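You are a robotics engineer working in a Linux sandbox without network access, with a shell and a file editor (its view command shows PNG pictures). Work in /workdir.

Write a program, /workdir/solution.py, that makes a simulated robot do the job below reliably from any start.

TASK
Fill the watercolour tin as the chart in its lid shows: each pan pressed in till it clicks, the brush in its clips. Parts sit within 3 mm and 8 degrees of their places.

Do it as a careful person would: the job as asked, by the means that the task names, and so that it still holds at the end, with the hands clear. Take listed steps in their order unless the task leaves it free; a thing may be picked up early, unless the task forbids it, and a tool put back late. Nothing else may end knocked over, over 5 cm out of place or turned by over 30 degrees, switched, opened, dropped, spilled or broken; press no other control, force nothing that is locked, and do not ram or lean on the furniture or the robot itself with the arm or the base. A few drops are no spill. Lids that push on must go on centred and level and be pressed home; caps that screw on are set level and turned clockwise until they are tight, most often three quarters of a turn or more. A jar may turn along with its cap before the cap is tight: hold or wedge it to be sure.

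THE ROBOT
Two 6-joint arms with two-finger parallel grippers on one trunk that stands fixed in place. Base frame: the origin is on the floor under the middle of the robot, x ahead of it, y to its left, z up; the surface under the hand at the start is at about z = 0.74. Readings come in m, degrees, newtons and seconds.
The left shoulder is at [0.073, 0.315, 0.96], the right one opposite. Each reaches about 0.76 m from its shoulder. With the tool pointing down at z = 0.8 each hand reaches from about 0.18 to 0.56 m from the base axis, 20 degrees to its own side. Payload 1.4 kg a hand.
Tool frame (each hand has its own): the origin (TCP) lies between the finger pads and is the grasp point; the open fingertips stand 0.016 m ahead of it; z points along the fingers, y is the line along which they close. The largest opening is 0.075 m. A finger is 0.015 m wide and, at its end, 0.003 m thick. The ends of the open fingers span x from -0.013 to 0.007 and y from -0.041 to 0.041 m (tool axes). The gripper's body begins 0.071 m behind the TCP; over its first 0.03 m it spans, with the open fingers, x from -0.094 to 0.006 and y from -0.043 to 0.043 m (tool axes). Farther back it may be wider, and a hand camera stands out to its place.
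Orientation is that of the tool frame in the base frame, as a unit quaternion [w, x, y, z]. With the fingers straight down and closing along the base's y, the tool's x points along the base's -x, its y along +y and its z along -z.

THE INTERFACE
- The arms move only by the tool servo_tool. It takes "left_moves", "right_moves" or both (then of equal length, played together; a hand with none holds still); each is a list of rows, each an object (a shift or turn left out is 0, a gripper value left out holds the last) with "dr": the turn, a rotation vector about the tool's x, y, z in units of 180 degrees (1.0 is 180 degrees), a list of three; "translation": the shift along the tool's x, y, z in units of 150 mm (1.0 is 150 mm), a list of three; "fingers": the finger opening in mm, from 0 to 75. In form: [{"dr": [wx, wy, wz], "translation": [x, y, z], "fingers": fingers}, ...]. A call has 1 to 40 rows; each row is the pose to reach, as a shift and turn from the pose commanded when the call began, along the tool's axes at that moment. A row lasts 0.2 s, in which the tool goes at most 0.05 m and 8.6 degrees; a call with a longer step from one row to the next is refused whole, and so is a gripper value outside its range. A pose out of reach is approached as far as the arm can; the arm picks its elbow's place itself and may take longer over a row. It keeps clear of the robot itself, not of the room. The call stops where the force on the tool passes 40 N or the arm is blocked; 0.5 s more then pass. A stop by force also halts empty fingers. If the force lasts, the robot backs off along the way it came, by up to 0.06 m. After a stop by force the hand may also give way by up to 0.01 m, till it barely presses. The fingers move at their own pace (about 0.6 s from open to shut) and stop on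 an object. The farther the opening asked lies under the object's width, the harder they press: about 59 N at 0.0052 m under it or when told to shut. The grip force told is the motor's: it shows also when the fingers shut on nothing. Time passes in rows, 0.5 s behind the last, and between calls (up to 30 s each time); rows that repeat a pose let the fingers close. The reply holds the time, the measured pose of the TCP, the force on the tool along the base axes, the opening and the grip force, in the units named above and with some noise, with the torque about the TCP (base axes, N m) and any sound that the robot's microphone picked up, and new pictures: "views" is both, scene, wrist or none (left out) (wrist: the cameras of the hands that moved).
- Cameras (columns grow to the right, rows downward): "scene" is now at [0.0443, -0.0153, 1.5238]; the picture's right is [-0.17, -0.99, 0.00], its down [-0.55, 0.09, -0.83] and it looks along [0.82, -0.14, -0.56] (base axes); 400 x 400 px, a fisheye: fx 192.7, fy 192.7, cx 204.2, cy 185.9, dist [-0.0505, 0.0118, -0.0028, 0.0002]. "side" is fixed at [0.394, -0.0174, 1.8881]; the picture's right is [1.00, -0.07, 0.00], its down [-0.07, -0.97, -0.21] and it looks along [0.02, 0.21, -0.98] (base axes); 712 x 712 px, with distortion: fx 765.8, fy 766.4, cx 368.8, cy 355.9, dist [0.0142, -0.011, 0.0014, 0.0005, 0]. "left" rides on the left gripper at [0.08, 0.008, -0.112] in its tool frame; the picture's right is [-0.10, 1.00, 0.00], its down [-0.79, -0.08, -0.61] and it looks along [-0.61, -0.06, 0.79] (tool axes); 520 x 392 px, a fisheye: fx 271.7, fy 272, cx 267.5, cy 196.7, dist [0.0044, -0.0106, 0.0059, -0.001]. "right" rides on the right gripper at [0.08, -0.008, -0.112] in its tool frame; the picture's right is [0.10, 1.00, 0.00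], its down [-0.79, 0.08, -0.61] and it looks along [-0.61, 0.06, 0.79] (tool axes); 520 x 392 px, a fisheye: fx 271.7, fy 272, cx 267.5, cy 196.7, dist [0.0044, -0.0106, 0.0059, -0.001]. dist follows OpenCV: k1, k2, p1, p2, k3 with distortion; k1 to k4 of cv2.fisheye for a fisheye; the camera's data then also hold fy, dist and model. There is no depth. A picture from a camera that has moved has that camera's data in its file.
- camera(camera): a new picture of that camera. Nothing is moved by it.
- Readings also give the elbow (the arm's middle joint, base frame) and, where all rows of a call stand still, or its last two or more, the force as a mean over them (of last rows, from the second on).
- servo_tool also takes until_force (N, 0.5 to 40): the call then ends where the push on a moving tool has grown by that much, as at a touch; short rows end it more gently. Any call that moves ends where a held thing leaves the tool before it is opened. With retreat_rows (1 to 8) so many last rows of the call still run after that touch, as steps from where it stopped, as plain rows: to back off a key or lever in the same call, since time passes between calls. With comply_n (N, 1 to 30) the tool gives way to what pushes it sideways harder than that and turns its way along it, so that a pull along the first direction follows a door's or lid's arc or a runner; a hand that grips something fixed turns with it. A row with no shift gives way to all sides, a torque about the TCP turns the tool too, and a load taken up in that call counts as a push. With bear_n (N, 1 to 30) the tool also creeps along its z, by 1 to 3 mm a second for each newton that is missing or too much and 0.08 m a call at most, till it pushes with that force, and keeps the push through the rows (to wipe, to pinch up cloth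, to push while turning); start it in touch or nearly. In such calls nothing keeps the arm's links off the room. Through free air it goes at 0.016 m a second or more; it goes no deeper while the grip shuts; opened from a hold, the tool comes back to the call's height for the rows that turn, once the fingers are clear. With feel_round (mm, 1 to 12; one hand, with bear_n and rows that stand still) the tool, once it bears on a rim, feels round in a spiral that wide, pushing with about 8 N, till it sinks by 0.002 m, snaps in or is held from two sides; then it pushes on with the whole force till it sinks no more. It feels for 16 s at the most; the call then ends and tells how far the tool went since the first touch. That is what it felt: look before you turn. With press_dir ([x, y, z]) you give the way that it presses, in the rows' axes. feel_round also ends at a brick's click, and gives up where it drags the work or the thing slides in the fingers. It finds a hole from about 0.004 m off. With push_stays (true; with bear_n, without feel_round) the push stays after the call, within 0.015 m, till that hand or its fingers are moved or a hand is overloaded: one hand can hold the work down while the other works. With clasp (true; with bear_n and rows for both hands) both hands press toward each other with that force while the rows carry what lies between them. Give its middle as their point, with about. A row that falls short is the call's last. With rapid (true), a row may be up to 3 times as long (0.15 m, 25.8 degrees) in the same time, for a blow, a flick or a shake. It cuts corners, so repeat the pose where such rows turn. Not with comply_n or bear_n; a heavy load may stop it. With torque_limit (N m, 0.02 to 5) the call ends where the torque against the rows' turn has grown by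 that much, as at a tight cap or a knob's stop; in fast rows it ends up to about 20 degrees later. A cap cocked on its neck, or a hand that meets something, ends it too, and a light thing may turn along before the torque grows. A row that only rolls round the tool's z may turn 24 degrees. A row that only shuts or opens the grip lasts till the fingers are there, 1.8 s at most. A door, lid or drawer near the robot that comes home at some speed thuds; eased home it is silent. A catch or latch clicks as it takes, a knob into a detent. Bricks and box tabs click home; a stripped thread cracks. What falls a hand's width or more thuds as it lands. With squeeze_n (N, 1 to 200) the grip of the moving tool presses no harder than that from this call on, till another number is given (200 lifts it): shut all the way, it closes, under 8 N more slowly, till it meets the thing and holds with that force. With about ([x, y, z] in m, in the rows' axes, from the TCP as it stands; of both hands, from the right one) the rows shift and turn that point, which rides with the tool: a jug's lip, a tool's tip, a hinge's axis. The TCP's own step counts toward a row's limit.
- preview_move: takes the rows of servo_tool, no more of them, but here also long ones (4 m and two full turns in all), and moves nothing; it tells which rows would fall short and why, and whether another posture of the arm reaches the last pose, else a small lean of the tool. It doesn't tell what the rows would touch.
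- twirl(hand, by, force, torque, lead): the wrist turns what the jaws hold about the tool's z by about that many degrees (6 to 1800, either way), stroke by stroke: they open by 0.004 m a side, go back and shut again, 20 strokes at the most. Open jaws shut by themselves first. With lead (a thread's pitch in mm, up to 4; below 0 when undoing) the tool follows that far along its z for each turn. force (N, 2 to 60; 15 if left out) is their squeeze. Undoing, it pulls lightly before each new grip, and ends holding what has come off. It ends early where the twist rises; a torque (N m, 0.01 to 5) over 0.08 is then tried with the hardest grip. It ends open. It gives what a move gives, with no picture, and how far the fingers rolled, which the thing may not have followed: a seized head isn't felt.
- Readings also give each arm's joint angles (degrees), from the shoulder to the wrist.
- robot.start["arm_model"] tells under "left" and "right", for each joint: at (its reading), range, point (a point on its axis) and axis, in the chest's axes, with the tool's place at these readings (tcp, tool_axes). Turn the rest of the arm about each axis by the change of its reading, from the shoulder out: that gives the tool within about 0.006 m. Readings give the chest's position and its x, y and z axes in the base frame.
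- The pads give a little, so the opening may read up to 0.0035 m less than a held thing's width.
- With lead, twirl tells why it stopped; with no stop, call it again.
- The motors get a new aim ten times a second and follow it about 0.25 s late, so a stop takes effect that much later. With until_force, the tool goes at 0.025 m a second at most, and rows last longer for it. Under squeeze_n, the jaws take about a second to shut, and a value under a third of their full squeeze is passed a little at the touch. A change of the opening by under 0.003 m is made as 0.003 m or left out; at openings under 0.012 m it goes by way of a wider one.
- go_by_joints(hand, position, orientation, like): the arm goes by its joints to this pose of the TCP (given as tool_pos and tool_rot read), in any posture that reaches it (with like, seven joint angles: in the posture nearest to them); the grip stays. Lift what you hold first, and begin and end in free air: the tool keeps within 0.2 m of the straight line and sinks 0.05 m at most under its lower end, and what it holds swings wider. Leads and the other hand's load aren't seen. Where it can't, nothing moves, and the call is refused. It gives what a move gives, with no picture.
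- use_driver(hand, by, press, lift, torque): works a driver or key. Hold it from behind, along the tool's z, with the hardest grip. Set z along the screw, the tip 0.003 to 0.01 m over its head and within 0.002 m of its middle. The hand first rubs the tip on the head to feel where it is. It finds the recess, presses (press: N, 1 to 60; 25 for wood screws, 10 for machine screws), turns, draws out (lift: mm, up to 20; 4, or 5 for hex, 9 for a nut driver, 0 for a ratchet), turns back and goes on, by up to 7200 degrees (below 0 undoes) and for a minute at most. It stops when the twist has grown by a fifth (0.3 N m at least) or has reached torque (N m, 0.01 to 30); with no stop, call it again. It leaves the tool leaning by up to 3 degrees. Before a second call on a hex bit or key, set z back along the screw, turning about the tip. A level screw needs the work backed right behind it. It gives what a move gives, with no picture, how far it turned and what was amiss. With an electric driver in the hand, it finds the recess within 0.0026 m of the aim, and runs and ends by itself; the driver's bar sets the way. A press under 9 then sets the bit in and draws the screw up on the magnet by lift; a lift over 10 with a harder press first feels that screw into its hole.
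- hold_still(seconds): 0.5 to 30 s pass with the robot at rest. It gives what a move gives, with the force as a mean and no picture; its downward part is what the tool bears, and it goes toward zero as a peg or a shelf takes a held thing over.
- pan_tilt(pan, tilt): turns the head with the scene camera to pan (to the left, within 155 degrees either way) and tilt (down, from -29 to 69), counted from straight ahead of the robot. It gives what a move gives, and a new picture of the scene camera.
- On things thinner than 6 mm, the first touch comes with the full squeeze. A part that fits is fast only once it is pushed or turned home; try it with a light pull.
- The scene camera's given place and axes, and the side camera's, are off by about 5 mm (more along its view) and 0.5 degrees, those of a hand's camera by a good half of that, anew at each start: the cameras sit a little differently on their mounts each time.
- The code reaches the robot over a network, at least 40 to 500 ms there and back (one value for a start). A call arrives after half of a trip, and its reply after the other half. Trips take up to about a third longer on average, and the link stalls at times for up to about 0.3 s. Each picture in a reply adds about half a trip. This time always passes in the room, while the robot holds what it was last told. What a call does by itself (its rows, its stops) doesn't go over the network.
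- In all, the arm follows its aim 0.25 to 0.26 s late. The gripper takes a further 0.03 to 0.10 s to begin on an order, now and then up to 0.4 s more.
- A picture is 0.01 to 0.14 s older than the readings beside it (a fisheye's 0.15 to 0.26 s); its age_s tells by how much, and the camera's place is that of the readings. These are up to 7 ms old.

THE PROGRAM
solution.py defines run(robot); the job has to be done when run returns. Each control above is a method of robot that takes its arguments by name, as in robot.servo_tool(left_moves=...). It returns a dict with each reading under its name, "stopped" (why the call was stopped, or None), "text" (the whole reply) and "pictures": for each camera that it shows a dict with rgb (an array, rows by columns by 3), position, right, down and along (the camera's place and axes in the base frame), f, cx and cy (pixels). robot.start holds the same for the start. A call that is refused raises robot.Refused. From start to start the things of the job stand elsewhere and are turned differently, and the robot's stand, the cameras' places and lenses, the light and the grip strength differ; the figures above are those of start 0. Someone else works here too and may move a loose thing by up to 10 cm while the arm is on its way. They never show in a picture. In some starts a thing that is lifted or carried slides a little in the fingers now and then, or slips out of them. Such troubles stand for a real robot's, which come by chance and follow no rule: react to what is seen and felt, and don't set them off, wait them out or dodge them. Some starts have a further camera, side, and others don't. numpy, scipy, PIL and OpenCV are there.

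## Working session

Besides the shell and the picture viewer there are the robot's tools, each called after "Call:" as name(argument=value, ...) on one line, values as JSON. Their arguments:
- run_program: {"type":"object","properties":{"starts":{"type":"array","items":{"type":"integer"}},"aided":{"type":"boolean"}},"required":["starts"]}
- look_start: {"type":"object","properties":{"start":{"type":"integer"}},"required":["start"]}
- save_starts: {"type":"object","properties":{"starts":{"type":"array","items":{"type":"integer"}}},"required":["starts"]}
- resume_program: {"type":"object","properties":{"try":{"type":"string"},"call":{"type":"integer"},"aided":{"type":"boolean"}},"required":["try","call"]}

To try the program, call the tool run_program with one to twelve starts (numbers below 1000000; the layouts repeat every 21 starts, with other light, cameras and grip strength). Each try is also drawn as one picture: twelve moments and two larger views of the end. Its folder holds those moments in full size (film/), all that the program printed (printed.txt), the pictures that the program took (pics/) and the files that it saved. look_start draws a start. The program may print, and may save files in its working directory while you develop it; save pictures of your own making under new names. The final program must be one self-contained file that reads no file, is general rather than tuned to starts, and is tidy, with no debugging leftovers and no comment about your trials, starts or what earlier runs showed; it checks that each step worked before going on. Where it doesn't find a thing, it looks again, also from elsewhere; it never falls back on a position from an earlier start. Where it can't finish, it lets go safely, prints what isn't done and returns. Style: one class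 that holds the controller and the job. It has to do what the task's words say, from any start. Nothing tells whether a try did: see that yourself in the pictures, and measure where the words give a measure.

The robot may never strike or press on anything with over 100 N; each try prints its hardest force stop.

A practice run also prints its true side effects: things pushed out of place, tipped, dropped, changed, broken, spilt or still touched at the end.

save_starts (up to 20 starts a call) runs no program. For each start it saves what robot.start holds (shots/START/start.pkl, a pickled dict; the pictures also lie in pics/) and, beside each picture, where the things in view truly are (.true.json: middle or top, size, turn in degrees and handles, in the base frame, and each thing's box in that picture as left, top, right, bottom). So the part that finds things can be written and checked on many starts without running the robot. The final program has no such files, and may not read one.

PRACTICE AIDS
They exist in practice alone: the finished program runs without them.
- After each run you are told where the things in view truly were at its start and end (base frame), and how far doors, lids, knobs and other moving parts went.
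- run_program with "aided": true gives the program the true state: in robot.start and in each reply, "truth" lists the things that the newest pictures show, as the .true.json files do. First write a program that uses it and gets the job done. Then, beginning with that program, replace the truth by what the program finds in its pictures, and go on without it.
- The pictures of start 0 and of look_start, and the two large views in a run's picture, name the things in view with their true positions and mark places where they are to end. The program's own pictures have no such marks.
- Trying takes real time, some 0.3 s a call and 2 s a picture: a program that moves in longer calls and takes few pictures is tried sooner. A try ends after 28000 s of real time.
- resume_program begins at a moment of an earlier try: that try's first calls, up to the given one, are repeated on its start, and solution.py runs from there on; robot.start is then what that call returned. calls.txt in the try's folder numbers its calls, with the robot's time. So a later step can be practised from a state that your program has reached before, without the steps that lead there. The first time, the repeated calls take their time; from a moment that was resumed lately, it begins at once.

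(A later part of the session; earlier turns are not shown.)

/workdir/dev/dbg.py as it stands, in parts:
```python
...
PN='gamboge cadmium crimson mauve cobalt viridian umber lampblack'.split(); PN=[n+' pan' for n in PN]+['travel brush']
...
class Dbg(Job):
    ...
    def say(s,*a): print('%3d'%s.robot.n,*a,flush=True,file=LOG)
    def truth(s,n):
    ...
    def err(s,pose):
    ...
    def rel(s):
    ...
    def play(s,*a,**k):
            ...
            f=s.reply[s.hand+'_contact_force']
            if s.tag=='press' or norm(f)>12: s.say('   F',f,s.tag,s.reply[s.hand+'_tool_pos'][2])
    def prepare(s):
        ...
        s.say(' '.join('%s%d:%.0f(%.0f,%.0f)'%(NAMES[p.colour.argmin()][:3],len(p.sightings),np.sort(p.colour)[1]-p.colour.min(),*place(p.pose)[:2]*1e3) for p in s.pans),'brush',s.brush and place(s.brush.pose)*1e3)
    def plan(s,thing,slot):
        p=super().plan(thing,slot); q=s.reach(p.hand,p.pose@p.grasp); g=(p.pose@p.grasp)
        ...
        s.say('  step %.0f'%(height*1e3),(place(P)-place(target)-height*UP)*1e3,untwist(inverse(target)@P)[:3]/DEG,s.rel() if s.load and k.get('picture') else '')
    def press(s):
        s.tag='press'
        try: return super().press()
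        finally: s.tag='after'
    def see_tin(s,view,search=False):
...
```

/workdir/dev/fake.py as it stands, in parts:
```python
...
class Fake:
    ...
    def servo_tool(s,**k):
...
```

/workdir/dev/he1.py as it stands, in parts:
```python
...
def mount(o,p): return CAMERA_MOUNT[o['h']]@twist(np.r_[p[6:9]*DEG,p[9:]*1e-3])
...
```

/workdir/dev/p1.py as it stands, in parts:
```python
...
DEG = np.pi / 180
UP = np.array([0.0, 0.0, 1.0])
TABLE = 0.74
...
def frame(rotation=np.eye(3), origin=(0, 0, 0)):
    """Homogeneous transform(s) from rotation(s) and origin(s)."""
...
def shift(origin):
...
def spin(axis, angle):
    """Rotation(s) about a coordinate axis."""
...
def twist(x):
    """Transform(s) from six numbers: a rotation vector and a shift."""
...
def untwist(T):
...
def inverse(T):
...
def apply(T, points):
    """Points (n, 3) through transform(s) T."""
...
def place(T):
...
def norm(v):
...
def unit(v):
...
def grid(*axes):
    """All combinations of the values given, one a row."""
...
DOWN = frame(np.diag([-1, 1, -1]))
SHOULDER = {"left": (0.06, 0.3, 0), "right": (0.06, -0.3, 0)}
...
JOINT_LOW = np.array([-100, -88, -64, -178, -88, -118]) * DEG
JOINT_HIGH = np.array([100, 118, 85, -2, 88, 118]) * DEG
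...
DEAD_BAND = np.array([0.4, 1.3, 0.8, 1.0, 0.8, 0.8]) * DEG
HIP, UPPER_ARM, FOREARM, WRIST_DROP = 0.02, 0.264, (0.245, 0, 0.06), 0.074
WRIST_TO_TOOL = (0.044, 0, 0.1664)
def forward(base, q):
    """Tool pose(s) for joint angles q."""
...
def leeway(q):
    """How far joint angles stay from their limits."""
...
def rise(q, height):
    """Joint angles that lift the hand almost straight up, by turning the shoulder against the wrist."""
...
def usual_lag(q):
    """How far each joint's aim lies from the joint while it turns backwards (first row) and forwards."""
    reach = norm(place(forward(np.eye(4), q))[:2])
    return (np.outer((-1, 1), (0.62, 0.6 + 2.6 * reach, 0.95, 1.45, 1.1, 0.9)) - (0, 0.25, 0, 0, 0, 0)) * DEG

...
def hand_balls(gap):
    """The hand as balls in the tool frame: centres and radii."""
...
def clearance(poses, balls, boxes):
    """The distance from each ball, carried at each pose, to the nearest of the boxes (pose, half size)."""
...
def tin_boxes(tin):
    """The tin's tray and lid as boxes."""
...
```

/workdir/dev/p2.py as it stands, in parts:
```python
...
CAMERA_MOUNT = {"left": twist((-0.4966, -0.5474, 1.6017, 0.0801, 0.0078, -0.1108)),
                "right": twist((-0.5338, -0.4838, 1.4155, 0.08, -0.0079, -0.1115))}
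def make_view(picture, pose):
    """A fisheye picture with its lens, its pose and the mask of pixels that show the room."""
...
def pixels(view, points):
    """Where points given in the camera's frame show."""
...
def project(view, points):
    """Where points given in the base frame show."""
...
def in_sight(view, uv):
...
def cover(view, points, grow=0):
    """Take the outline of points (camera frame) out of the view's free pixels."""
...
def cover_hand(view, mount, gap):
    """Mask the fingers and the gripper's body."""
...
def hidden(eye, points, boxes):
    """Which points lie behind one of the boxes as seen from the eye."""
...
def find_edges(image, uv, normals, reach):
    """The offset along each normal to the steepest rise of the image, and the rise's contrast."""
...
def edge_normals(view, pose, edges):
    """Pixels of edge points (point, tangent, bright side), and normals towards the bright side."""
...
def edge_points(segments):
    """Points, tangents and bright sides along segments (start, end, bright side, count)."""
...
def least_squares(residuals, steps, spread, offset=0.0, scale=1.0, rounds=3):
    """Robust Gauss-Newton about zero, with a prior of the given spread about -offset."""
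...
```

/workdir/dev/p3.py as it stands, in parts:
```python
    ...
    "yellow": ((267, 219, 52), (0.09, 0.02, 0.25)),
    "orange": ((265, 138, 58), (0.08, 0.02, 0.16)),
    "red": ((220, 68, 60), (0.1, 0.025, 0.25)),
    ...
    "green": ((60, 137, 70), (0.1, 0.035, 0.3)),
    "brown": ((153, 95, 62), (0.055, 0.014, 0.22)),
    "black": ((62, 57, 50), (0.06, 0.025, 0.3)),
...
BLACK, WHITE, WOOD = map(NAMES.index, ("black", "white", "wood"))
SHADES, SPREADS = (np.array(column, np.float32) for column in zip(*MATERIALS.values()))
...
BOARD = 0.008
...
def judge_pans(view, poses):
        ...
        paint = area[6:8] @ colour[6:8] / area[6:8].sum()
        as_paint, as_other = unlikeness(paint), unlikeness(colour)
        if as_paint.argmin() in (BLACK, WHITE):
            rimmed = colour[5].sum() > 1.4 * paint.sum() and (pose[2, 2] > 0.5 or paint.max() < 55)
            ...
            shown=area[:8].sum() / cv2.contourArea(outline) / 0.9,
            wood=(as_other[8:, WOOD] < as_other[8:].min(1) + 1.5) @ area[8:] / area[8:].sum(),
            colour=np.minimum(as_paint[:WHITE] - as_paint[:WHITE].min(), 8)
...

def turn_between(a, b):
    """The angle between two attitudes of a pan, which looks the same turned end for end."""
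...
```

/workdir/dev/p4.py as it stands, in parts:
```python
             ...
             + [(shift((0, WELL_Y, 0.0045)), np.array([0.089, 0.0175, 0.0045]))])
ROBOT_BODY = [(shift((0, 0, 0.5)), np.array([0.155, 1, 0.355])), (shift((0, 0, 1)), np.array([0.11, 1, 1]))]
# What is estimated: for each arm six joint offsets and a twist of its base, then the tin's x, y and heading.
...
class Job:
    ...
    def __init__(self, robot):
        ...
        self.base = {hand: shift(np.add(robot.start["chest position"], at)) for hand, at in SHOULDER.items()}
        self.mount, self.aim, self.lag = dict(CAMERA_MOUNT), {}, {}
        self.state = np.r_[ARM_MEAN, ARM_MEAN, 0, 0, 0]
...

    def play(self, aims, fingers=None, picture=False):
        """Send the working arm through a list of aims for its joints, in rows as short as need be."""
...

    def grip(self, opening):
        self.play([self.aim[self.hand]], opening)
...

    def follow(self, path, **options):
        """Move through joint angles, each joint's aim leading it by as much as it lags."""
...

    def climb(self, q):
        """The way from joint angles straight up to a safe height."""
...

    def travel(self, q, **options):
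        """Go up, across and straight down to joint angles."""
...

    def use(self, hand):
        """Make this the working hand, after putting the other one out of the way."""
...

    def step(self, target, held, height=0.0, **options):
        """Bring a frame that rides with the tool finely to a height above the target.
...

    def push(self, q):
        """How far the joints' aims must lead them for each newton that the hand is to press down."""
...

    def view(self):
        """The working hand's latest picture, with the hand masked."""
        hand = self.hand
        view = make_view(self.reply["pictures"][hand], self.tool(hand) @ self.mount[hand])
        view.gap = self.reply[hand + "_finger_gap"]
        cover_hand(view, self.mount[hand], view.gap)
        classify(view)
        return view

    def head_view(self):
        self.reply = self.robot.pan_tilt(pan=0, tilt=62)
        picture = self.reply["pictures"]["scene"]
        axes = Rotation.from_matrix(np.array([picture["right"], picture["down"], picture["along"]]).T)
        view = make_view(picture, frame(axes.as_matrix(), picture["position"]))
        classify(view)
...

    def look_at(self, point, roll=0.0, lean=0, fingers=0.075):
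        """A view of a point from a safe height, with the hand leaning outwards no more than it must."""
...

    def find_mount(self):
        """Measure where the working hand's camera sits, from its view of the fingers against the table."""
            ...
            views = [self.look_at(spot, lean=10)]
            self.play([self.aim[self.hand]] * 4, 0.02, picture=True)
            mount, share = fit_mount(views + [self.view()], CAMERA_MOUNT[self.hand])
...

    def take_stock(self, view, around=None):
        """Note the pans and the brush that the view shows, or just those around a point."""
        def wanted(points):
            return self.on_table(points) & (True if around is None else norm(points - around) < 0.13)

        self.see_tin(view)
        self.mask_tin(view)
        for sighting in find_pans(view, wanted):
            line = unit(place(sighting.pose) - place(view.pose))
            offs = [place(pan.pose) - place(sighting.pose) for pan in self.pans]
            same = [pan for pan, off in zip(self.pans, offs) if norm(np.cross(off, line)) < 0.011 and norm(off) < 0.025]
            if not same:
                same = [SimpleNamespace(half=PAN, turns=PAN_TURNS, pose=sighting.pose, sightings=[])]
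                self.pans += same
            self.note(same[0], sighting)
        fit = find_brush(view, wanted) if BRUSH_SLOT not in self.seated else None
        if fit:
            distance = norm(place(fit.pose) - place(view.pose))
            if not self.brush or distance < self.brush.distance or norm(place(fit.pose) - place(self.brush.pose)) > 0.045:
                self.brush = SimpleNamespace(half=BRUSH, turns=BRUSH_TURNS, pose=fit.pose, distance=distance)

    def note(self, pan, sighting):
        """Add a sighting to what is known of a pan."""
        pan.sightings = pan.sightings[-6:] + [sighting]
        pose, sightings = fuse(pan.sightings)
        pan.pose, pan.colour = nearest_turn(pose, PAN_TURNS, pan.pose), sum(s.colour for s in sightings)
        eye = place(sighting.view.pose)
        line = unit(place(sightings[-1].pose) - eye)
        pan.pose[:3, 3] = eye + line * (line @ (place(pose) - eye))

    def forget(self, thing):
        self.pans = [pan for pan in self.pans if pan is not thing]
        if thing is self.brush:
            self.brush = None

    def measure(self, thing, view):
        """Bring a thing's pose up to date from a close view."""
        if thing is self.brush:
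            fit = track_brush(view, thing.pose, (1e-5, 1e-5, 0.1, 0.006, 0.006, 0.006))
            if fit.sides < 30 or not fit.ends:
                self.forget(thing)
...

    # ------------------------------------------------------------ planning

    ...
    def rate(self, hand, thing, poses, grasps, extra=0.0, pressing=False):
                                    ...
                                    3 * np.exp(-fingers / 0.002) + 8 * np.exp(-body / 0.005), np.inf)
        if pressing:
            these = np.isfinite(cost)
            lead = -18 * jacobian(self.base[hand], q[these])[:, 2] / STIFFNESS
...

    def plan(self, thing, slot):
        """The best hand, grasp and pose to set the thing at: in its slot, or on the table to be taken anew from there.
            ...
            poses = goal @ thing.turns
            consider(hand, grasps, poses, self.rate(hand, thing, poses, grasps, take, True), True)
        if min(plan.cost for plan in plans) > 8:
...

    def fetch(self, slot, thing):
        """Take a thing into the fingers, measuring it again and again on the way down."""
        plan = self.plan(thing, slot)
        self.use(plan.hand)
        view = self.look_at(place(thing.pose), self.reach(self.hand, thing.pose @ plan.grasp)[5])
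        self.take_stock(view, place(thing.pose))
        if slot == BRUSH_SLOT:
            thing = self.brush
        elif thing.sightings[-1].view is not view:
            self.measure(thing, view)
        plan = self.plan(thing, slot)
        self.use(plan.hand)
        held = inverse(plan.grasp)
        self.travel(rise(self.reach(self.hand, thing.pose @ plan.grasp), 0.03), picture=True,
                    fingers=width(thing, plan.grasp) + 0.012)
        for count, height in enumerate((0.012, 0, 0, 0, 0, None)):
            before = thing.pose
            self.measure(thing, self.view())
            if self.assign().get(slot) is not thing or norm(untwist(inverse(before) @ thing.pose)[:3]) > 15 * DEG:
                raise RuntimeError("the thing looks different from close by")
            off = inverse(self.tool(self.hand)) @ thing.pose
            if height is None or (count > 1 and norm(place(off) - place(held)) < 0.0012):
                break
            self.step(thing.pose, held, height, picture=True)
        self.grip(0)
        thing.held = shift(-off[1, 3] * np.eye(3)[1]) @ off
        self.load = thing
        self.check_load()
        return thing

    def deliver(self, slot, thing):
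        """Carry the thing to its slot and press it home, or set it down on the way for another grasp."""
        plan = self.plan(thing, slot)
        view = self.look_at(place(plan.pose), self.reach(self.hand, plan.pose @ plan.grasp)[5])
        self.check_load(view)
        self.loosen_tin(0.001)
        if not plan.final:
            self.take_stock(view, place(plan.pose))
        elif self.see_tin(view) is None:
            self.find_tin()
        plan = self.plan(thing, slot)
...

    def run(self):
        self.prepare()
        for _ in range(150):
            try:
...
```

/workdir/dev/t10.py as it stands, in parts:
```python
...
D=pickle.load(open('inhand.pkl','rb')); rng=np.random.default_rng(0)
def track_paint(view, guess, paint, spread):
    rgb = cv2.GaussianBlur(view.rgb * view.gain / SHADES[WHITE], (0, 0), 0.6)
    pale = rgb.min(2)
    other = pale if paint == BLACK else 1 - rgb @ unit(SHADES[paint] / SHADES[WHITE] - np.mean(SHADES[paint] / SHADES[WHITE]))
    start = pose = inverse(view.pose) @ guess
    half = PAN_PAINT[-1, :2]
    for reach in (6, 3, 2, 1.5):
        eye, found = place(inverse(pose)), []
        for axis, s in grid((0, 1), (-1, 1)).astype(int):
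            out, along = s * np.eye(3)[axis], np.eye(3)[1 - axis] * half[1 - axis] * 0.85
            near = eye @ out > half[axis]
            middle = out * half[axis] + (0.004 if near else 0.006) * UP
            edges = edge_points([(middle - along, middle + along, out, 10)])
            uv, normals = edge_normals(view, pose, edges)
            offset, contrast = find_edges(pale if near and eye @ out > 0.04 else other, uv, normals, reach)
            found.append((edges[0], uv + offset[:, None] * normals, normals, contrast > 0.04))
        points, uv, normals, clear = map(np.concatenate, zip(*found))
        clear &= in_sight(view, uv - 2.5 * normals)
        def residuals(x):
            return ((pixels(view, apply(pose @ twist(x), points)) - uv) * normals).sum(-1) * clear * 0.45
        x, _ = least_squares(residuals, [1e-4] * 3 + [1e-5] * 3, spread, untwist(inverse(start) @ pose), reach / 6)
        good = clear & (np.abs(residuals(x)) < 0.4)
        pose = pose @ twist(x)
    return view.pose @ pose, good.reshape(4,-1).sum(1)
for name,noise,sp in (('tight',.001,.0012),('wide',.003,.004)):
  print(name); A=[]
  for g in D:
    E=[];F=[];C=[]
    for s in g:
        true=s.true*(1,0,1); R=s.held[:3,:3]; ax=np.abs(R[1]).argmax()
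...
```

```bash
cd /workdir/dev; cp p4.py p4_old.py; python - <<'E'
import re
def sub(s,a,b,n=1):
    assert s.count(a)>=1,a
    return s.replace(a,b) if n==0 else s.replace(a,b,n)
def between(s,a,b,new):
    i=s.index(a); k=s.index(b,i); return s[:i]+new+s[k:]
s=open('p1.py').read()
s=sub(s,"(0.62, 0.6 + 2.6 * reach, 0.95, 1.45, 1.1, 0.9)) - (0, 0.25, 0, 0, 0, 0))","(0.65, 0.7 + 2.6 * reach, 0.95, 1.4, 1.3, 1.03)) - (0, 0.33, 0.3, 0, 0, 0))")
s=sub(s,"HIP, UPPER","RUN_UP = np.array([0, 0, 0, -0.8, 0.7, 0.7]) * DEG\nFINEST_STEP = np.array([0.3, 0.2, 1, 0.09, 0.12, 0.3]) * DEG\nHIP, UPPER")
open('p1.py','w').write(s)

s=open('p3.py').read()
s=sub(s,'"orange": ((265, 138, 58), (0.08, 0.02, 0.16))','"orange": ((252, 148, 76), (0.075, 0.017, 0.15))')
s=sub(s,'(0.055, 0.014, 0.22)','(0.055, 0.013, 0.17)')
s=sub(s,"""        as_paint, as_other = unlikeness(paint), unlikeness(colour)
""","""        as_other = unlikeness(colour)
        wooden = (as_other[8:, WOOD] < as_other[8:].min(1) + 1.5) & (area[8:] > 0.5)
        light = np.quantile(colour[8:][wooden].sum(1), 0.8) / SHADES[WOOD].sum() if wooden.any() else 1
        as_paint = unlikeness(paint / np.clip(light, 0.6, 1.4) ** 0.6)
""")
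s=sub(s,"wood=(as_other[8:, WOOD] < as_other[8:].min(1) + 1.5) @ area[8:] / area[8:].sum(),","wood=wooden @ area[8:] / area[8:].sum(),")
s=sub(s,'''def turn_between(''','''def track_paint(view, guess, paint, spread):
    """Fit the outline of a pan's paint. Gives the pose and the number of edge points that fit."""
    rgb, tint = cv2.GaussianBlur(view.rgb * view.gain / SHADES[WHITE], (0, 0), 0.6), SHADES[paint] / SHADES[WHITE]
    pale = rgb.min(2)
    dull = pale if paint == BLACK else 1 - rgb @ unit(tint - tint.mean())
    start = pose = inverse(view.pose) @ guess
    half = PAN_PAINT[-1]
    for reach in (6, 3, 2, 1.5):
        eye, found = place(inverse(pose)), []
        for out in np.array([(1, 0, 0), (-1, 0, 0), (0, 1, 0), (0, -1, 0)]):
            middle = half * (out + UP) - 0.002 * UP * (eye @ out > half @ np.abs(out))
            along = 0.85 * half * np.cross(UP, out)
            edges = edge_points([(middle - along, middle + along, out, 10)])
            uv, normals = edge_normals(view, pose, edges)
            offset, contrast = find_edges(pale if eye @ out > 0.04 else dull, uv, normals, reach)
            found.append((edges[0], uv + offset[:, None] * normals, normals, contrast > 0.04))
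        points, uv, normals, clear = map(np.concatenate, zip(*found))
        clear &= in_sight(view, uv - 2.5 * normals)

        def residuals(x):
            return ((pixels(view, apply(pose @ twist(x), points)) - uv) * normals).sum(-1) * clear * 0.45

        x, _ = least_squares(residuals, [1e-4] * 3 + [1e-5] * 3, spread, untwist(inverse(start) @ pose), reach / 6)
        good = clear & (np.abs(residuals(x)) < 0.4)
        pose = pose @ twist(x)
    return SimpleNamespace(pose=view.pose @ pose, count=good.sum())


def turn_between(''')
open('p3.py','w').write(s)

s=open('p4.py').read()
s=sub(s,"ROBOT_BODY = ","SIGHT_LINE = np.linspace((0.06, 0, -0.08, 0.01), (0.012, 0, -0.003, 0.012), 6)\nROBOT_BODY = ")
s=sub(s,"self.mount, self.aim, self.lag = dict(CAMERA_MOUNT), {}, {}","self.mount, self.aim, self.drag = dict(CAMERA_MOUNT), {}, {hand: np.zeros(6) for hand in SHOULDER}")
s=between(s,"    def play(self","    def grip(",'''    def play(self, aims, fingers=None):
        """Send the working arm through a list of aims for its joints, in rows as short as need be."""
        hand, path = self.hand, [self.aim[self.hand]]
        for aim in np.clip(aims, JOINT_LOW, JOINT_HIGH):
            poses = forward(self.base[hand], np.linspace(path[-1], aim, 9))
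            steps = untwist(inverse(poses[:-1]) @ poses[1:])
            count = int(8 * max(norm(steps[:, 3:]).max() / 0.044, norm(steps[:, :3]).max() / (7.7 * DEG))) + 1
            path += list(np.linspace(path[-1], aim, count + 1)[1:])
        while len(path) > 1:
            part, path = np.array(path[:41]), path[40:]
            poses = forward(self.base[hand], part)
            rows = [{"dr": (x[:3] / np.pi).tolist(), "translation": (x[3:] / 0.15).tolist()}
                    for x in untwist(inverse(poses[0]) @ poses[1:])]
            if fingers is not None:
                rows[0]["fingers"] = float(min(1000 * fingers, 75))
            self.reply = self.robot.servo_tool(**{hand + "_moves": rows})
            self.aim[hand] = part[-1]
            self.clicks += any(word in str(self.reply.get("heard")) for word in ("snap", "click"))
            if self.reply["stopped"] or "out of reach" in self.reply["text"]:
                del self.aim[hand]
                self.aim[hand] = self.joints(hand)
                raise RuntimeError(self.reply["stopped"] or "the arm fell short of its pose")

''')
s=between(s,"    def follow(self","    def climb(",'''    def follow(self, path, fingers=None):
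        """Move through joint angles, each joint's aim leading it by as much as it lags."""
        q = self.joints(self.hand)
        lead, aims = self.aim[self.hand] - q, []
        for before, after in zip([q] + path, path):
            lead = np.where(np.abs(after - before) > 0.2 * DEG, np.choose(after > before, usual_lag(after)), lead)
            aims.append(after + lead)
        self.play(aims + aims[-1:], fingers)

''')
s=between(s,"    def travel(self","    def use(",'''    def travel(self, q, fingers=None):
        """Go up, across and straight down to joint angles; the fingers move only once the hand is up."""
        up, down = self.climb(self.joints(self.hand)), self.climb(q)[::-1]
        across = [self.lifted(between) for between in np.linspace(up[-1], down[0], 6)[1:-1]]
        if np.abs(up[-1] - up[0]).max() > DEG:
            self.follow(up[1:])
        self.follow((across if np.abs(up[-1] - down[0]).max() > 3 * DEG else []) + down, fingers)

''')
s=between(s,"    def step(self","    def push(",'''    def lead(self, q, forwards, share=1.0):
        """How far the aims must lead the joints to turn them one way, or a share of that."""
        lag = usual_lag(q)
        return lag.mean(0) + share * (np.choose(forwards, lag) + self.drag[self.hand] * (forwards == (RUN_UP > 0)) - lag.mean(0))

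    def holding(self):
        """The aims, eased so that no joint is about to slip."""
        q = self.joints(self.hand)
        return np.clip(self.aim[self.hand], q + self.lead(q, False, 0.55), q + self.lead(q, True, 0.55))

    def settle(self, goal):
        """Move the joints finely. Those of the wrist stick and slip, so they always end with the same short run."""
        q = self.joints(self.hand)
        moving, start = np.abs(goal - q) > FINEST_STEP, goal - RUN_UP
        first, last = start > q, np.where(RUN_UP, RUN_UP > 0, goal > q)
        there, end = start + self.lead(q, first), goal + self.lead(q, last)
        count = min(3 + int(np.abs(start - q)[moving].max(initial=0) / (0.5 * DEG)), 12)
        aims = [*np.linspace(q + self.lead(q, first, 0.7), there, count), there,
                *np.linspace(start + self.lead(q, last), end, 5), end, end, goal + self.lead(q, last, 0.55)]
        self.play(np.where(moving, aims, self.holding()))
        missed = np.clip(goal - self.joints(self.hand), -0.4 * DEG, 0.4 * DEG)
        self.drag[self.hand] += 0.25 * moving * (RUN_UP != 0) * (missed - 0.3 * self.drag[self.hand])

    def sunk(self, q, held, level):
        """The joint angles with the shoulder alone turned till a frame that rides with the tool is at a level."""
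        q = q.copy()
        for _ in range(2):
            heights = (self.tool(self.hand, q + np.outer((0, 1e-4), np.eye(6)[1])) @ held)[:, 2, 3]
            q[1] += (level - heights[0]) * 1e-4 / (heights[1] - heights[0])
        return q

    def line_up(self, target, held, hover, slack):
        """Hover over the target so that a frame that rides with the tool is centred on it after sinking 4 mm.

        The swing and the elbow cannot be set finely, so the other joints make up for their small errors.
        """
        hand, fine = self.hand, [1, 3, 4, 5]
        gate = shift((hover - 0.004) * UP) @ target
        ideal = self.reach(hand, gate @ inverse(held))
        if leeway(ideal) < -DEG:
            raise RuntimeError("the place has gone out of reach")

        def errors(q):
            poses = self.tool(hand, q) @ held
            return np.concatenate([place(poses) - place(gate), untwist(poses @ inverse(gate))[..., 2:3]], -1)

        for attempt in range(8):
            q = self.joints(hand)
            miss = errors(self.sunk(q, held, gate[2, 3]))
            if norm(miss * (1, 1, 0, 0.03)) < slack * (1 + attempt / 8) and abs(errors(q)[2] - 0.0045) < 0.0015 + slack:
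                return
            goal = np.where(np.abs(ideal - q) > 1.5 * FINEST_STEP * (1, 0, 1, 0, 0, 0), ideal, q)
            for _ in range(3):
                near = errors(goal + np.vstack([np.zeros(6), 1e-5 * np.eye(6)[fine]]))
                goal[fine] -= np.linalg.solve((near[1:] - near[0]).T / 1e-5, near[0])
            self.settle(self.sunk(goal, held, gate[2, 3] + 0.0045))

    def sink(self, target, held):
        """Lower a frame that rides with the tool to the target's level, by the shoulder alone."""
        shoulder = np.arange(6) == 1
        for attempt in range(3):
            q = self.joints(self.hand)
            way = self.sunk(q, held, target[2, 3] + 0.0006) - q
            if way[1] < 0.05 * DEG:
                return
            start, end = (self.aim[self.hand],) * 2 if attempt else (q + self.lead(q, True, 0.7), q + self.lead(q, True))
            aims = np.linspace(start, end + way * (1.3 if attempt else 1), 3 + min(int(way[1] / (0.1 * DEG)), 10))
            self.play(np.where(shoulder, [*aims, aims[-1]], self.holding()))

''')
s=between(s,"    def view(self)","    def head_view",'''    def view(self):
        """A picture from the working hand, with the hand and its load masked."""
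        hand = self.hand
        self.reply = self.robot.camera(camera=hand)
        view = make_view(self.reply["pictures"][hand], self.tool(hand) @ self.mount[hand])
        view.gap = self.reply[hand + "_finger_gap"]
        cover_hand(view, self.mount[hand], view.gap)
        classify(view)
        if self.load:
            self.check_load()
            self.track_load(view)
        return view

''')
s=between(s,"    def look_at(self","    def find_mount",'''    def look_at(self, point, roll=0.0, lean=0):
        """A view of a point from a safe height, the hand leaning outwards and rolling only as far as it must."""
        point = np.array([point[0], point[1], TABLE + 0.01])
        away = point - place(self.base[self.hand])
        rolls, leans = grid([np.clip(roll / DEG, -105, 105), 0, 50, -50, 100, -100], np.arange(lean, 66, 3)).T * DEG
        poses = (shift(point) @ spin(2, np.arctan2(away[1], away[0])) @ spin(1, -leans) @ spin(2, rolls)
                 @ DOWN @ shift(np.outer(-0.14 / np.cos(leans), UP)))
        q = self.reach(self.hand, poses)
        fine = (leeway(q) > 6 * DEG) & (clearance(poses, hand_balls(0.075), ROBOT_BODY).min(1) > 0.02)
        if not fine.any():
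            raise RuntimeError("there is no way to look at that place")
        lid, half = tin_boxes(self.tin)[1]
        blocked = hidden(point, place(poses @ self.mount[self.hand]), [(lid, half + 0.008)])
        best = np.where(fine, leans + 0.2 * np.abs(rolls - roll) + blocked, np.inf).argmin()
        self.travel(self.lifted(q[best]), None if self.load else 0.075)
        return self.view()

''')
s=sub(s,"self.play([self.aim[self.hand]] * 4, 0.02, picture=True)","self.play([self.aim[self.hand]] * 4, 0.02)")
s=between(s,"    def take_stock(self","    # ------------------------------------------------------------ planning",'''    def take_stock(self, view, around=None):
        """Note the pans and the brush that the view shows, or just those around a point."""
        def wanted(points):
            return self.on_table(points) & (True if around is None else norm(points - around) < 0.13)

        self.see_tin(view)
        self.mask_tin(view)
        for sighting in find_pans(view, wanted):
            line = unit(place(sighting.pose) - place(view.pose))
            offs = [place(pan.pose) - place(sighting.pose) for pan in self.pans]
            same = [pan for pan, off in zip(self.pans, offs) if norm(np.cross(off, line)) < 0.011 and norm(off) < 0.025]
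            if not same:
                same = [SimpleNamespace(half=PAN, turns=PAN_TURNS, pose=sighting.pose, sightings=[], past=np.zeros(WHITE))]
                self.pans += same
            self.note(same[0], sighting)
        fit = find_brush(view, wanted) if BRUSH_SLOT not in self.seated else None
        if fit:
            distance = norm(place(fit.pose) - place(view.pose))
            if not self.brush or distance < self.brush.distance or norm(place(fit.pose) - place(self.brush.pose)) > 0.045:
                self.brush = SimpleNamespace(half=BRUSH, turns=BRUSH_TURNS, pose=fit.pose, distance=distance)

    def note(self, pan, sighting):
        """Add a sighting to what is known of a pan. One that lies flat does so on the table or on a board."""
        pan.sightings = pan.sightings[-6:] + [sighting]
        pose, sightings = fuse(pan.sightings)
        pan.pose, pan.colour = nearest_turn(pose, PAN_TURNS, pan.pose), pan.past + sum(s.colour for s in sightings)
        eye = place(sighting.view.pose)
        line = unit(place(sightings[-1].pose) - eye)
        point = eye + line * (line @ (place(pose) - eye))
        _, axis, angle = resting(pose)
        drop = min(TABLE + PAN[axis] + np.array([0, BOARD]) - point[2], key=abs)
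        pan.pose[:3, 3] = point + 0.85 * line * drop / line[2] * (angle < DEG and abs(drop) < 0.004)

    def forget(self, thing):
        self.pans = [pan for pan in self.pans if pan is not thing]
        if thing is self.brush:
            self.brush = None

    def measure(self, thing, view):
        """Bring a thing's pose up to date from a close view, unless the view is blocked."""
        self.mask_tin(view)
        if in_sight(view, project(view, apply(thing.pose, CORNERS * thing.half * 0.7))).mean() < 0.5:
            return
        if thing is self.brush:
            fit = track_brush(view, thing.pose, (1e-5, 1e-5, 0.1, 0.006, 0.006, 0.006))
            if fit.sides > 25:
                thing.pose = fit.pose
                return
        else:
            sightings = judge_pans(view, refit_pan(view, thing.pose)[None])
            sightings = [s for s in sightings if s.misfit < 0.27 and (s.paint < 100 or s.colour.max() > 2)]
            sightings += find_pans(view, lambda points: norm(points - place(thing.pose)) < 0.02)
            sightings = [s for s in sightings if norm(place(s.pose) - place(thing.pose)) < 0.015]
            if sightings:
                return self.note(thing, min(sightings, key=lambda s: s.cost))
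        self.forget(thing)
        raise RuntimeError("a thing is not where it was")

    def check_load(self):
        """Make sure that the fingers still hold their load; if not, it must be looked for."""
        load = self.load
        if abs(self.reply[self.hand + "_finger_gap"] + 0.0015 - width(load, inverse(load.held))) > 0.0035:
            self.load = None
            self.forget(load)
            self.plan_search(place(self.tool(self.hand)))
            raise RuntimeError("the fingers do not hold the thing")

    def track_load(self, view):
        """See how the load sits in the fingers, and mask it."""
        load, tool = self.load, self.tool(self.hand)
        guess, across = tool @ load.grasped, np.abs(load.grasped[1, :3]) > 0.7
        spread = np.r_[np.where(across, 0.03, 0.004), np.where(across, 0.0004, 0.0012)]
        if load is self.brush:
            fit = track_brush(view, guess, spread * (0.01, 1, 1, 2, 1, 1))
            if fit.sides > 14:
                load.held = inverse(tool) @ fit.pose
        elif unit(place(view.pose) - place(guess)) @ guess[:3, 2] > 0.25:
            fit = track_paint(view, guess, load.colour.argmin(), spread)
            if fit.count > 7:
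                load.held = inverse(tool) @ fit.pose
        cover(view, apply(inverse(view.pose) @ tool @ load.held, CORNERS * (load.half + 0.002)), 1)

''')
s=sub(s,"""        if pressing:
            these""","""        if thing is not self.load:
            these = np.isfinite(cost)
            above = self.tool(hand, rise(q[these], np.array(0.02)))
            cost[these] += 2 * (clearance(above, SIGHT_LINE, tin_boxes(self.tin)[1:]).min(1, initial=1) < 0)
        if pressing:
            these""")
s=sub(s,"    def plan(self, thing, slot):","    def plan(self, thing, slot, direct=True):")
s=sub(s,"self.rate(hand, thing, poses, grasps, take, True), True)","self.rate(hand, thing, poses, grasps, take + (0 if direct else np.inf), True), True)")
s=between(s,"    def fetch(self","    def run(self",'''    def fetch(self, slot, thing):
        """Take a thing into the fingers, measuring it again on the way down."""
        plan = self.plan(thing, slot)
        self.use(plan.hand)
        view = self.look_at(place(thing.pose), self.reach(self.hand, thing.pose @ plan.grasp)[5])
        self.take_stock(view, place(thing.pose))
        if slot == BRUSH_SLOT:
            thing = self.brush
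        elif not any(sighting.view is view for sighting in thing.sightings):
            self.measure(thing, view)
        if self.assign().get(slot) is not thing:
            raise RuntimeError("the pan has another colour than it seemed")
        plan = self.plan(thing, slot)
        self.use(plan.hand)
        held = inverse(plan.grasp)
        self.travel(rise(self.reach(self.hand, thing.pose @ plan.grasp), 0.035), width(thing, plan.grasp) + 0.012)
        above = np.abs(thing.pose[2, :3]) @ thing.half + thing.pose[2, 3] - apply(thing.pose @ plan.grasp, [0.016 * UP])[0, 2]
        for hover, slack in ((min(above, 0.018) + 0.006, 0.002), (0.004, 0.001)):
            before = thing.pose
            self.measure(thing, self.view())
            if norm(untwist(inverse(before) @ thing.pose)[:3]) > 15 * DEG:
                raise RuntimeError("the thing lies otherwise than it seemed")
            self.line_up(thing.pose, held, hover, slack)
        self.sink(thing.pose, held)
        held = inverse(self.tool(self.hand)) @ thing.pose
        self.grip(0)
        axis = held[:3, np.abs(held[1, :3]).argmax()]
        square = Rotation.from_rotvec(np.cross(axis, (0, np.sign(axis[1]), 0))).as_matrix()
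        thing.held = thing.grasped = frame(square @ held[:3, :3], place(held) * (1, 0, 1))
        self.load, thing.slot, thing.attempts = thing, slot, 0
        self.check_load()

    def deliver(self):
        """Carry the load to its slot and press it home, or set it down on the table for another grasp."""
        thing = self.load
        thing.attempts += 1
        plan = self.plan(thing, thing.slot, thing.attempts < 3)
        view = self.look_at(place(plan.pose), self.reach(self.hand, plan.pose @ plan.grasp)[5])
        self.loosen_tin(0.001)
        if not plan.final:
            self.take_stock(view, place(plan.pose))
        elif self.see_tin(view) is None:
            self.find_tin()
        plan = self.plan(thing, thing.slot, thing.attempts < 3)
        self.travel(rise(self.reach(self.hand, plan.pose @ plan.grasp), 0.03))
        if not plan.final:
            return self.set_down(plan.pose)
        for nudge in (0, 0, 0.0018, -0.0018):
            if self.insert(plan.pose, nudge):
                self.seated.add(thing.slot)
                self.forget(thing)
                return self.let_go()
            self.follow(list(rise(self.joints(self.hand), np.array([0.006, 0.012, 0.018]))))
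        thing.attempts += 2
        if thing is not self.brush:
            thing.colour[self.colours()[thing.slot]] += 5

    def insert(self, pose, nudge):
        """Line the load up with its slot, nudged along the fingers, lower it and press. Tells whether it clicked."""
        thing = self.load
        for hover, slack in ((0.016, 0.0015), (0.0085, 0.0008), (0.0085, 0.0007)):
            tin = self.see_tin(self.view())
            goal = nearest_turn((self.tin if tin is None else tin) @ GOALS[thing.slot], thing.turns, pose)
            if norm(place(goal) - place(pose)) > 0.012:
                raise RuntimeError("the tin has moved")
            goal = shift(nudge * unit(self.tool(self.hand)[:3, 0] * (1, 1, 0))) @ goal
            self.line_up(goal, thing.held, hover, slack)
        self.sink(goal, thing.held)
        self.check_load()
        return self.press()

    def set_down(self, pose):
        """Stand the load on the table, to be looked at anew."""
        thing = self.load
        self.line_up(pose, thing.held, 0.008, 0.003)
        self.sink(shift(-0.001 * UP) @ pose, thing.held)
        thing.pose = resting(self.tool(self.hand) @ thing.held)[0]
        if thing is self.brush:
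            thing.distance = np.inf
        else:
            thing.sightings, thing.past = [], np.minimum(thing.colour - thing.colour.min(), 8)
        self.let_go()
        self.take_stock(self.look_at(place(pose)), place(pose))

    def let_go(self):
        self.load = None
        self.grip(self.reply[self.hand + "_finger_gap"] + 0.009)

    def recover(self):
        """After a failed step: lift the hand and settle its aim."""
        self.follow(self.climb(self.joints(self.hand)))
        self.anchor(self.hand)

    def advance(self):
        """Do the next piece of work. Tells whether there was any."""
        empty = [slot for slot in range(len(GOALS)) if slot not in self.seated and self.tries[slot] < 7]
        things = self.assign()
        ready = [slot for slot in empty if slot in things and (slot != BRUSH_SLOT or len(empty) == 1 or not self.lookouts)]
        if self.load:
            self.deliver()
        elif ready:
            slot = min(ready, key=lambda slot: (self.tries[slot], things[slot].pose[1, 3] * (1 if self.hand == "right" else -1) > 0))
            self.tries[slot] += 1
            self.plan_search(place(things[slot].pose))
            self.fetch(slot, things[slot])
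        elif empty and self.lookouts:
            x, y, roll = self.lookouts.pop(0)
            if abs(y) > 0.1:
                self.use("left" if y > 0 else "right")
            self.take_stock(self.look_at((x, y), roll * DEG))
        else:
            return False
        return True

''')
s=sub(s,"for _ in range(150):","for _ in range(70):")
open('p4.py','w').write(s)

s=open('dbg.py').read()
s=between(s,"    def plan(s,","    def press(s)",'''    def plan(s,thing,slot,*a):
        p=super().plan(thing,slot,*a); q=s.reach(p.hand,p.pose@p.grasp); g=(p.pose@p.grasp)
        s.say('  plan',p.hand,'final' if p.final else 'stop','%.1f'%p.cost,'pitch %.0f'%np.degrees(-np.arcsin(g[2,0])),'w %.0f'%(width(thing,p.grasp)*1e3),q/DEG); return p
    def fetch(s,slot,thing):
        s.slot=slot; s.tag='fetch'; s.say('FETCH',PN[slot],'t=%.0f'%s.reply['time']); super().fetch(slot,thing); s.say('  held',place(s.load.held)*1e3,'gap',s.reply[s.hand+'_finger_gap'])
    def deliver(s):
        s.tag='deliver'; super().deliver(); s.say('  DONE' if s.slot in s.seated else '  left',PN[s.slot],s.rel())
    def measure(s,thing,view):
        s.truth(''); super().measure(thing,view); s.say('  meas',s.err(thing.pose),'misfit %.3f'%thing.sightings[-1].misfit if thing is not s.brush and thing.sightings else '')
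    def track_load(s,view):
        super().track_load(view); t=s.truth(PN[s.slot]); T=s.tool(s.hand); l=s.load
        s.say('  load',place(l.held)*1e3,'turn',untwist(l.held@inverse(l.grasped))[:3]/DEG,*(['true',apply(inverse(T),[t['centre']])[0]*1e3,'tilt %.0f/%d'%(np.degrees(np.arccos(np.clip((T@l.held)[2,2],-1,1))),t['tilt'])] if t else []))
    def settle(s,goal):
        s.ns+=1; q=s.joints(s.hand); super().settle(goal); s.say('    settle',np.array2string((goal-q)/DEG,precision=2),np.array2string((s.joints(s.hand)-goal)/DEG,precision=2))
    def line_up(s,target,held,hover,slack):
        s.ns=0; super().line_up(target,held,hover,slack); P=s.tool(s.hand)@held; s.goal=target
        G=s.tool(s.hand,s.sunk(s.joints(s.hand),held,target[2,3]+hover-.004))@held
        s.say('  line %.0f n%d'%(hover*1e3,s.ns),(place(G)-place(target))[:2]*1e3,'z %.1f'%((P[2,3]-target[2,3])*1e3),untwist(inverse(target)@P)[:3]/DEG)
    def sink(s,target,held):
        n=s.robot.n; super().sink(target,held); P=s.tool(s.hand)@held
        s.say('  sink n%d'%(s.robot.n-n),(place(P)-place(target))*1e3,s.rel() if s.load else '')
''')
s=sub(s,"s.say('   F',f,s.tag,s.reply[s.hand+'_tool_pos'][2])","s.say('   F',f,s.tag,s.reply[s.hand+'_tool_pos'][2],s.rel() if s.load else '')")
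s=sub(s,"finally: s.tag='after'","finally: s.tag='deliver'")
open('dbg.py','w').write(s)
E
python -c "import dbg"; cat > ../solution.py <<'E'
import sys,os; sys.path.insert(0,'/workdir/dev'); os.environ['OPENBLAS_NUM_THREADS']='1'
import dbg
def run(robot): dbg.run(robot)
E
cp ../solution.py wrapper.py; python - <<'E'
import sys; sys.path.insert(0,'/workdir/dev')
import rec,glob
for f in glob.glob('/workdir/runs/0*/log.pkl'):
    for name,kw,r,x in rec.load(f[:-8]):
        if name=='camera': print(f,list(r)); sys.exit()
E
```

```text
Traceback (most recent call last):
  File "<stdin>", line 4, in <module>
ValueError: too many values to unpack (expected 4)
```

```bash
cd /workdir/dev; cat > e2.py <<'E'
def run(robot):
    r=robot.camera(camera='left'); print(list(r)); print(r['text'][:600]); print(r['pictures']['left'].keys())
E
cat > ../solution.py <<'E'
import sys,os; sys.path.insert(0,'/workdir/dev'); os.environ['OPENBLAS_NUM_THREADS']='1'
import e2
def run(robot): e2.run(robot)
E
grep -l "camera(" *.py; grep -h " camera" ../runs/0*/calls.txt | head -3
```

```text
e2.py
p4.py
14 29.1 s camera
```

Call:
run_program(starts=[29], aided=true)

```text
start 29: the program ran to its end; ended at 0 s after 1 calls; force stops 0; side effects: none; picture: runs/022_start29/film.png
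truly, at the start (base frame, m): watercolour tin middle [0.425, -0.067, 0.746], turned 71.0 degrees; travel brush middle [0.426, -0.28, 0.762], turned -86.0 degrees; gamboge pan middle [0.47, 0.143, 0.754], turned 5.0 degrees; cadmium pan middle [0.473, -0.277, 0.754], turned -92.0 degrees; crimson pan middle [0.545, 0.145, 0.754], turned -154.0 degrees; mauve pan middle [0.569, -0.221, 0.746], turned -176.0 degrees; cobalt pan middle [0.42, 0.081, 0.754], turned 37.0 degrees; viridian pan middle [0.543, 0.202, 0.754], turned -136.0 degrees; umber pan middle [0.518, -0.326, 0.754], turned 4.0 degrees; lampblack pan middle [0.451, 0.2, 0.754], turned -90.0 degrees; brush board middle [0.488, -0.276, 0.751], turned -86.0 degrees; rose pan middle [0.516, -0.254, 0.754], turned -86.0 degrees; pan board middle [0.488, 0.15, 0.744], turned -90.0 degrees
truly, at the end (base frame, m): watercolour tin middle [0.425, -0.067, 0.746], turned 71.0 degrees; travel brush middle [0.426, -0.28, 0.762], turned -86.0 degrees; gamboge pan middle [0.47, 0.143, 0.754], turned 5.0 degrees; cadmium pan middle [0.473, -0.277, 0.754], turned -92.0 degrees; crimson pan middle [0.545, 0.145, 0.754], turned -154.0 degrees; mauve pan middle [0.569, -0.221, 0.746], turned -176.0 degrees; cobalt pan middle [0.42, 0.081, 0.754], turned 37.0 degrees; viridian pan middle [0.543, 0.202, 0.754], turned -136.0 degrees; umber pan middle [0.518, -0.326, 0.754], turned 4.0 degrees; lampblack pan middle [0.451, 0.2, 0.754], turned -90.0 degrees; brush board middle [0.488, -0.276, 0.751], turned -86.0 degrees; rose pan middle [0.516, -0.254, 0.754], turned -86.0 degrees; pan board middle [0.488, 0.15, 0.744], turned -90.0 degrees
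['stopped', 'text', 'taken', 'truth', 'pictures']
taken
dict_keys(['position', 'right', 'down', 'along', 'f', 'cx', 'cy', 'fy', 'dist', 'model', 'age_s', 'rgb'])
```

```bash
cd /workdir/dev; cat > ed.py <<'E'
class F:
    def __init__(s,name): s.name='/workdir/dev/'+name; s.s=open(s.name).read()
    def sub(s,a,b):
        assert s.s.count(a)==1,(s.s.count(a),a); s.s=s.s.replace(a,b); return s
    def between(s,a,b,new):
        assert s.s.count(a)==1,(s.s.count(a),a)
        i=s.s.index(a); k=s.s.index(b,i+1); s.s=s.s[:i]+new+s.s[k:]; return s
    def save(s): open(s.name,'w').write(s.s)
E
python - <<'E'
from ed import F
f=F('p4.py')
f.sub("def play(self, aims, fingers=None):",'def play(self, aims, fingers=None, views="none"):')
f.sub('{hand + "_moves": rows})','{hand + "_moves": rows}, views=views)')
f.sub("self.reply = self.robot.camera(camera=hand)",'self.play([self.aim[hand]], views="wrist")')
f.save()
E
cp wrapper.py ../solution.py
```

```text
(no output)
```

Call:
run_program(starts=[29,30], aided=true)

```text
start 29: the program ran to its end; ended at 4891 s after 1805 calls; force stops 1, the hardest at 40 N; side effects: none; picture: runs/023_start29/film.png
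truly, at the start (base frame, m): watercolour tin middle [0.425, -0.067, 0.746], turned 71.0 degrees; travel brush middle [0.426, -0.28, 0.762], turned -86.0 degrees; gamboge pan middle [0.47, 0.143, 0.754], turned 5.0 degrees; cadmium pan middle [0.473, -0.277, 0.754], turned -92.0 degrees; crimson pan middle [0.545, 0.145, 0.754], turned -154.0 degrees; mauve pan middle [0.569, -0.221, 0.746], turned -176.0 degrees; cobalt pan middle [0.42, 0.081, 0.754], turned 37.0 degrees; viridian pan middle [0.543, 0.202, 0.754], turned -136.0 degrees; umber pan middle [0.518, -0.326, 0.754], turned 4.0 degrees; lampblack pan middle [0.451, 0.2, 0.754], turned -90.0 degrees; brush board middle [0.488, -0.276, 0.751], turned -86.0 degrees; rose pan middle [0.516, -0.254, 0.754], turned -86.0 degrees; pan board middle [0.488, 0.15, 0.744], turned -90.0 degrees
truly, at the end (base frame, m): watercolour tin middle [0.418, -0.061, 0.746], turned 70.0 degrees; travel brush middle [0.424, -0.281, 0.761], turned -85.0 degrees; gamboge pan middle [0.384, -0.131, 0.751], turned -110.0 degrees; cadmium pan middle [0.392, -0.11, 0.751], turned 70.0 degrees; crimson pan middle [0.399, -0.089, 0.751], turned 71.0 degrees; mauve pan middle [0.406, -0.07, 0.754], turned -15.0 degrees; cobalt pan middle [0.355, -0.187, 0.746], turned 8.0 degrees; viridian pan middle [0.421, -0.027, 0.751], turned 70.0 degrees; umber pan middle [0.429, -0.007, 0.752], turned 71.0 degrees; lampblack pan middle [0.351, 0.202, 0.746], turned -2.0 degrees; brush board middle [0.486, -0.276, 0.751], turned -85.0 degrees; rose pan middle [0.514, -0.254, 0.754], turned -85.0 degrees
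truly, parts that move: watercolour tin lid turns from 0 (shut) to 112 (open) degrees: 112 at the start, 111.8 to 112 on the way, 112 at the end
seated [0, 1, 2, 5] tries [2 3 1 3 4 1 7 7 0]

start 30: the program ran to its end; ended at 3182 s after 1311 calls; force stops 0; side effects: none; picture: runs/023_start30/film.png
truly, at the start (base frame, m): watercolour tin middle [0.432, -0.07, 0.746], turned 96.0 degrees; travel brush middle [0.426, -0.27, 0.762], turned -90.0 degrees; gamboge pan middle [0.568, 0.153, 0.754], turned 151.0 degrees; cadmium pan middle [0.465, -0.254, 0.754], turned 84.0 degrees; crimson pan middle [0.527, 0.223, 0.746], turned -100.0 degrees; mauve pan middle [0.552, -0.332, 0.754], turned 33.0 degrees; cobalt pan middle [0.42, 0.073, 0.752], turned -15.0 degrees; viridian pan middle [0.536, 0.186, 0.754], turned -99.0 degrees; umber pan middle [0.493, -0.311, 0.754], turned -21.0 degrees; lampblack pan middle [0.469, 0.16, 0.754], turned -170.0 degrees; watercolour tin lid middle [0.362, -0.078, 0.795], turned to 112.0 degrees (shut 0.0, open 112.0); brush board middle [0.488, -0.27, 0.751], turned -90.0 degrees; rose pan middle [0.518, -0.251, 0.754], turned -90.0 degrees; turquoise pan middle [0.52, 0.087, 0.754], turned -99.0 degrees; pan board middle [0.492, 0.143, 0.744], turned -99.0 degrees
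truly, at the end (base frame, m): watercolour tin middle [0.428, -0.064, 0.746], turned 95.0 degrees; travel brush middle [0.337, 0.151, 0.744], turned -150.0 degrees; gamboge pan middle [0.426, -0.141, 0.751], turned 95.0 degrees; cadmium pan middle [0.424, -0.119, 0.751], turned 94.0 degrees; crimson pan middle [0.423, -0.097, 0.751], turned -86.0 degrees; mauve pan middle [0.421, -0.075, 0.751], turned 95.0 degrees; cobalt pan middle [0.419, -0.053, 0.751], turned -85.0 degrees; viridian pan middle [0.417, -0.031, 0.751], turned -85.0 degrees; umber pan middle [0.416, -0.01, 0.751], turned 94.0 degrees; lampblack pan middle [0.533, 0.159, 0.754], turned -159.0 degrees; brush board middle [0.489, -0.27, 0.751], turned -90.0 degrees; rose pan middle [0.519, -0.251, 0.754], turned -90.0 degrees
truly, parts that move: watercolour tin lid turns from 0 (shut) to 112 (open) degrees: 112 at the start, 111.9 to 112 on the way, 112 at the end
seated [0, 1, 2, 3, 4, 5, 6] tries [3 1 1 1 1 2 1 7 7]
```

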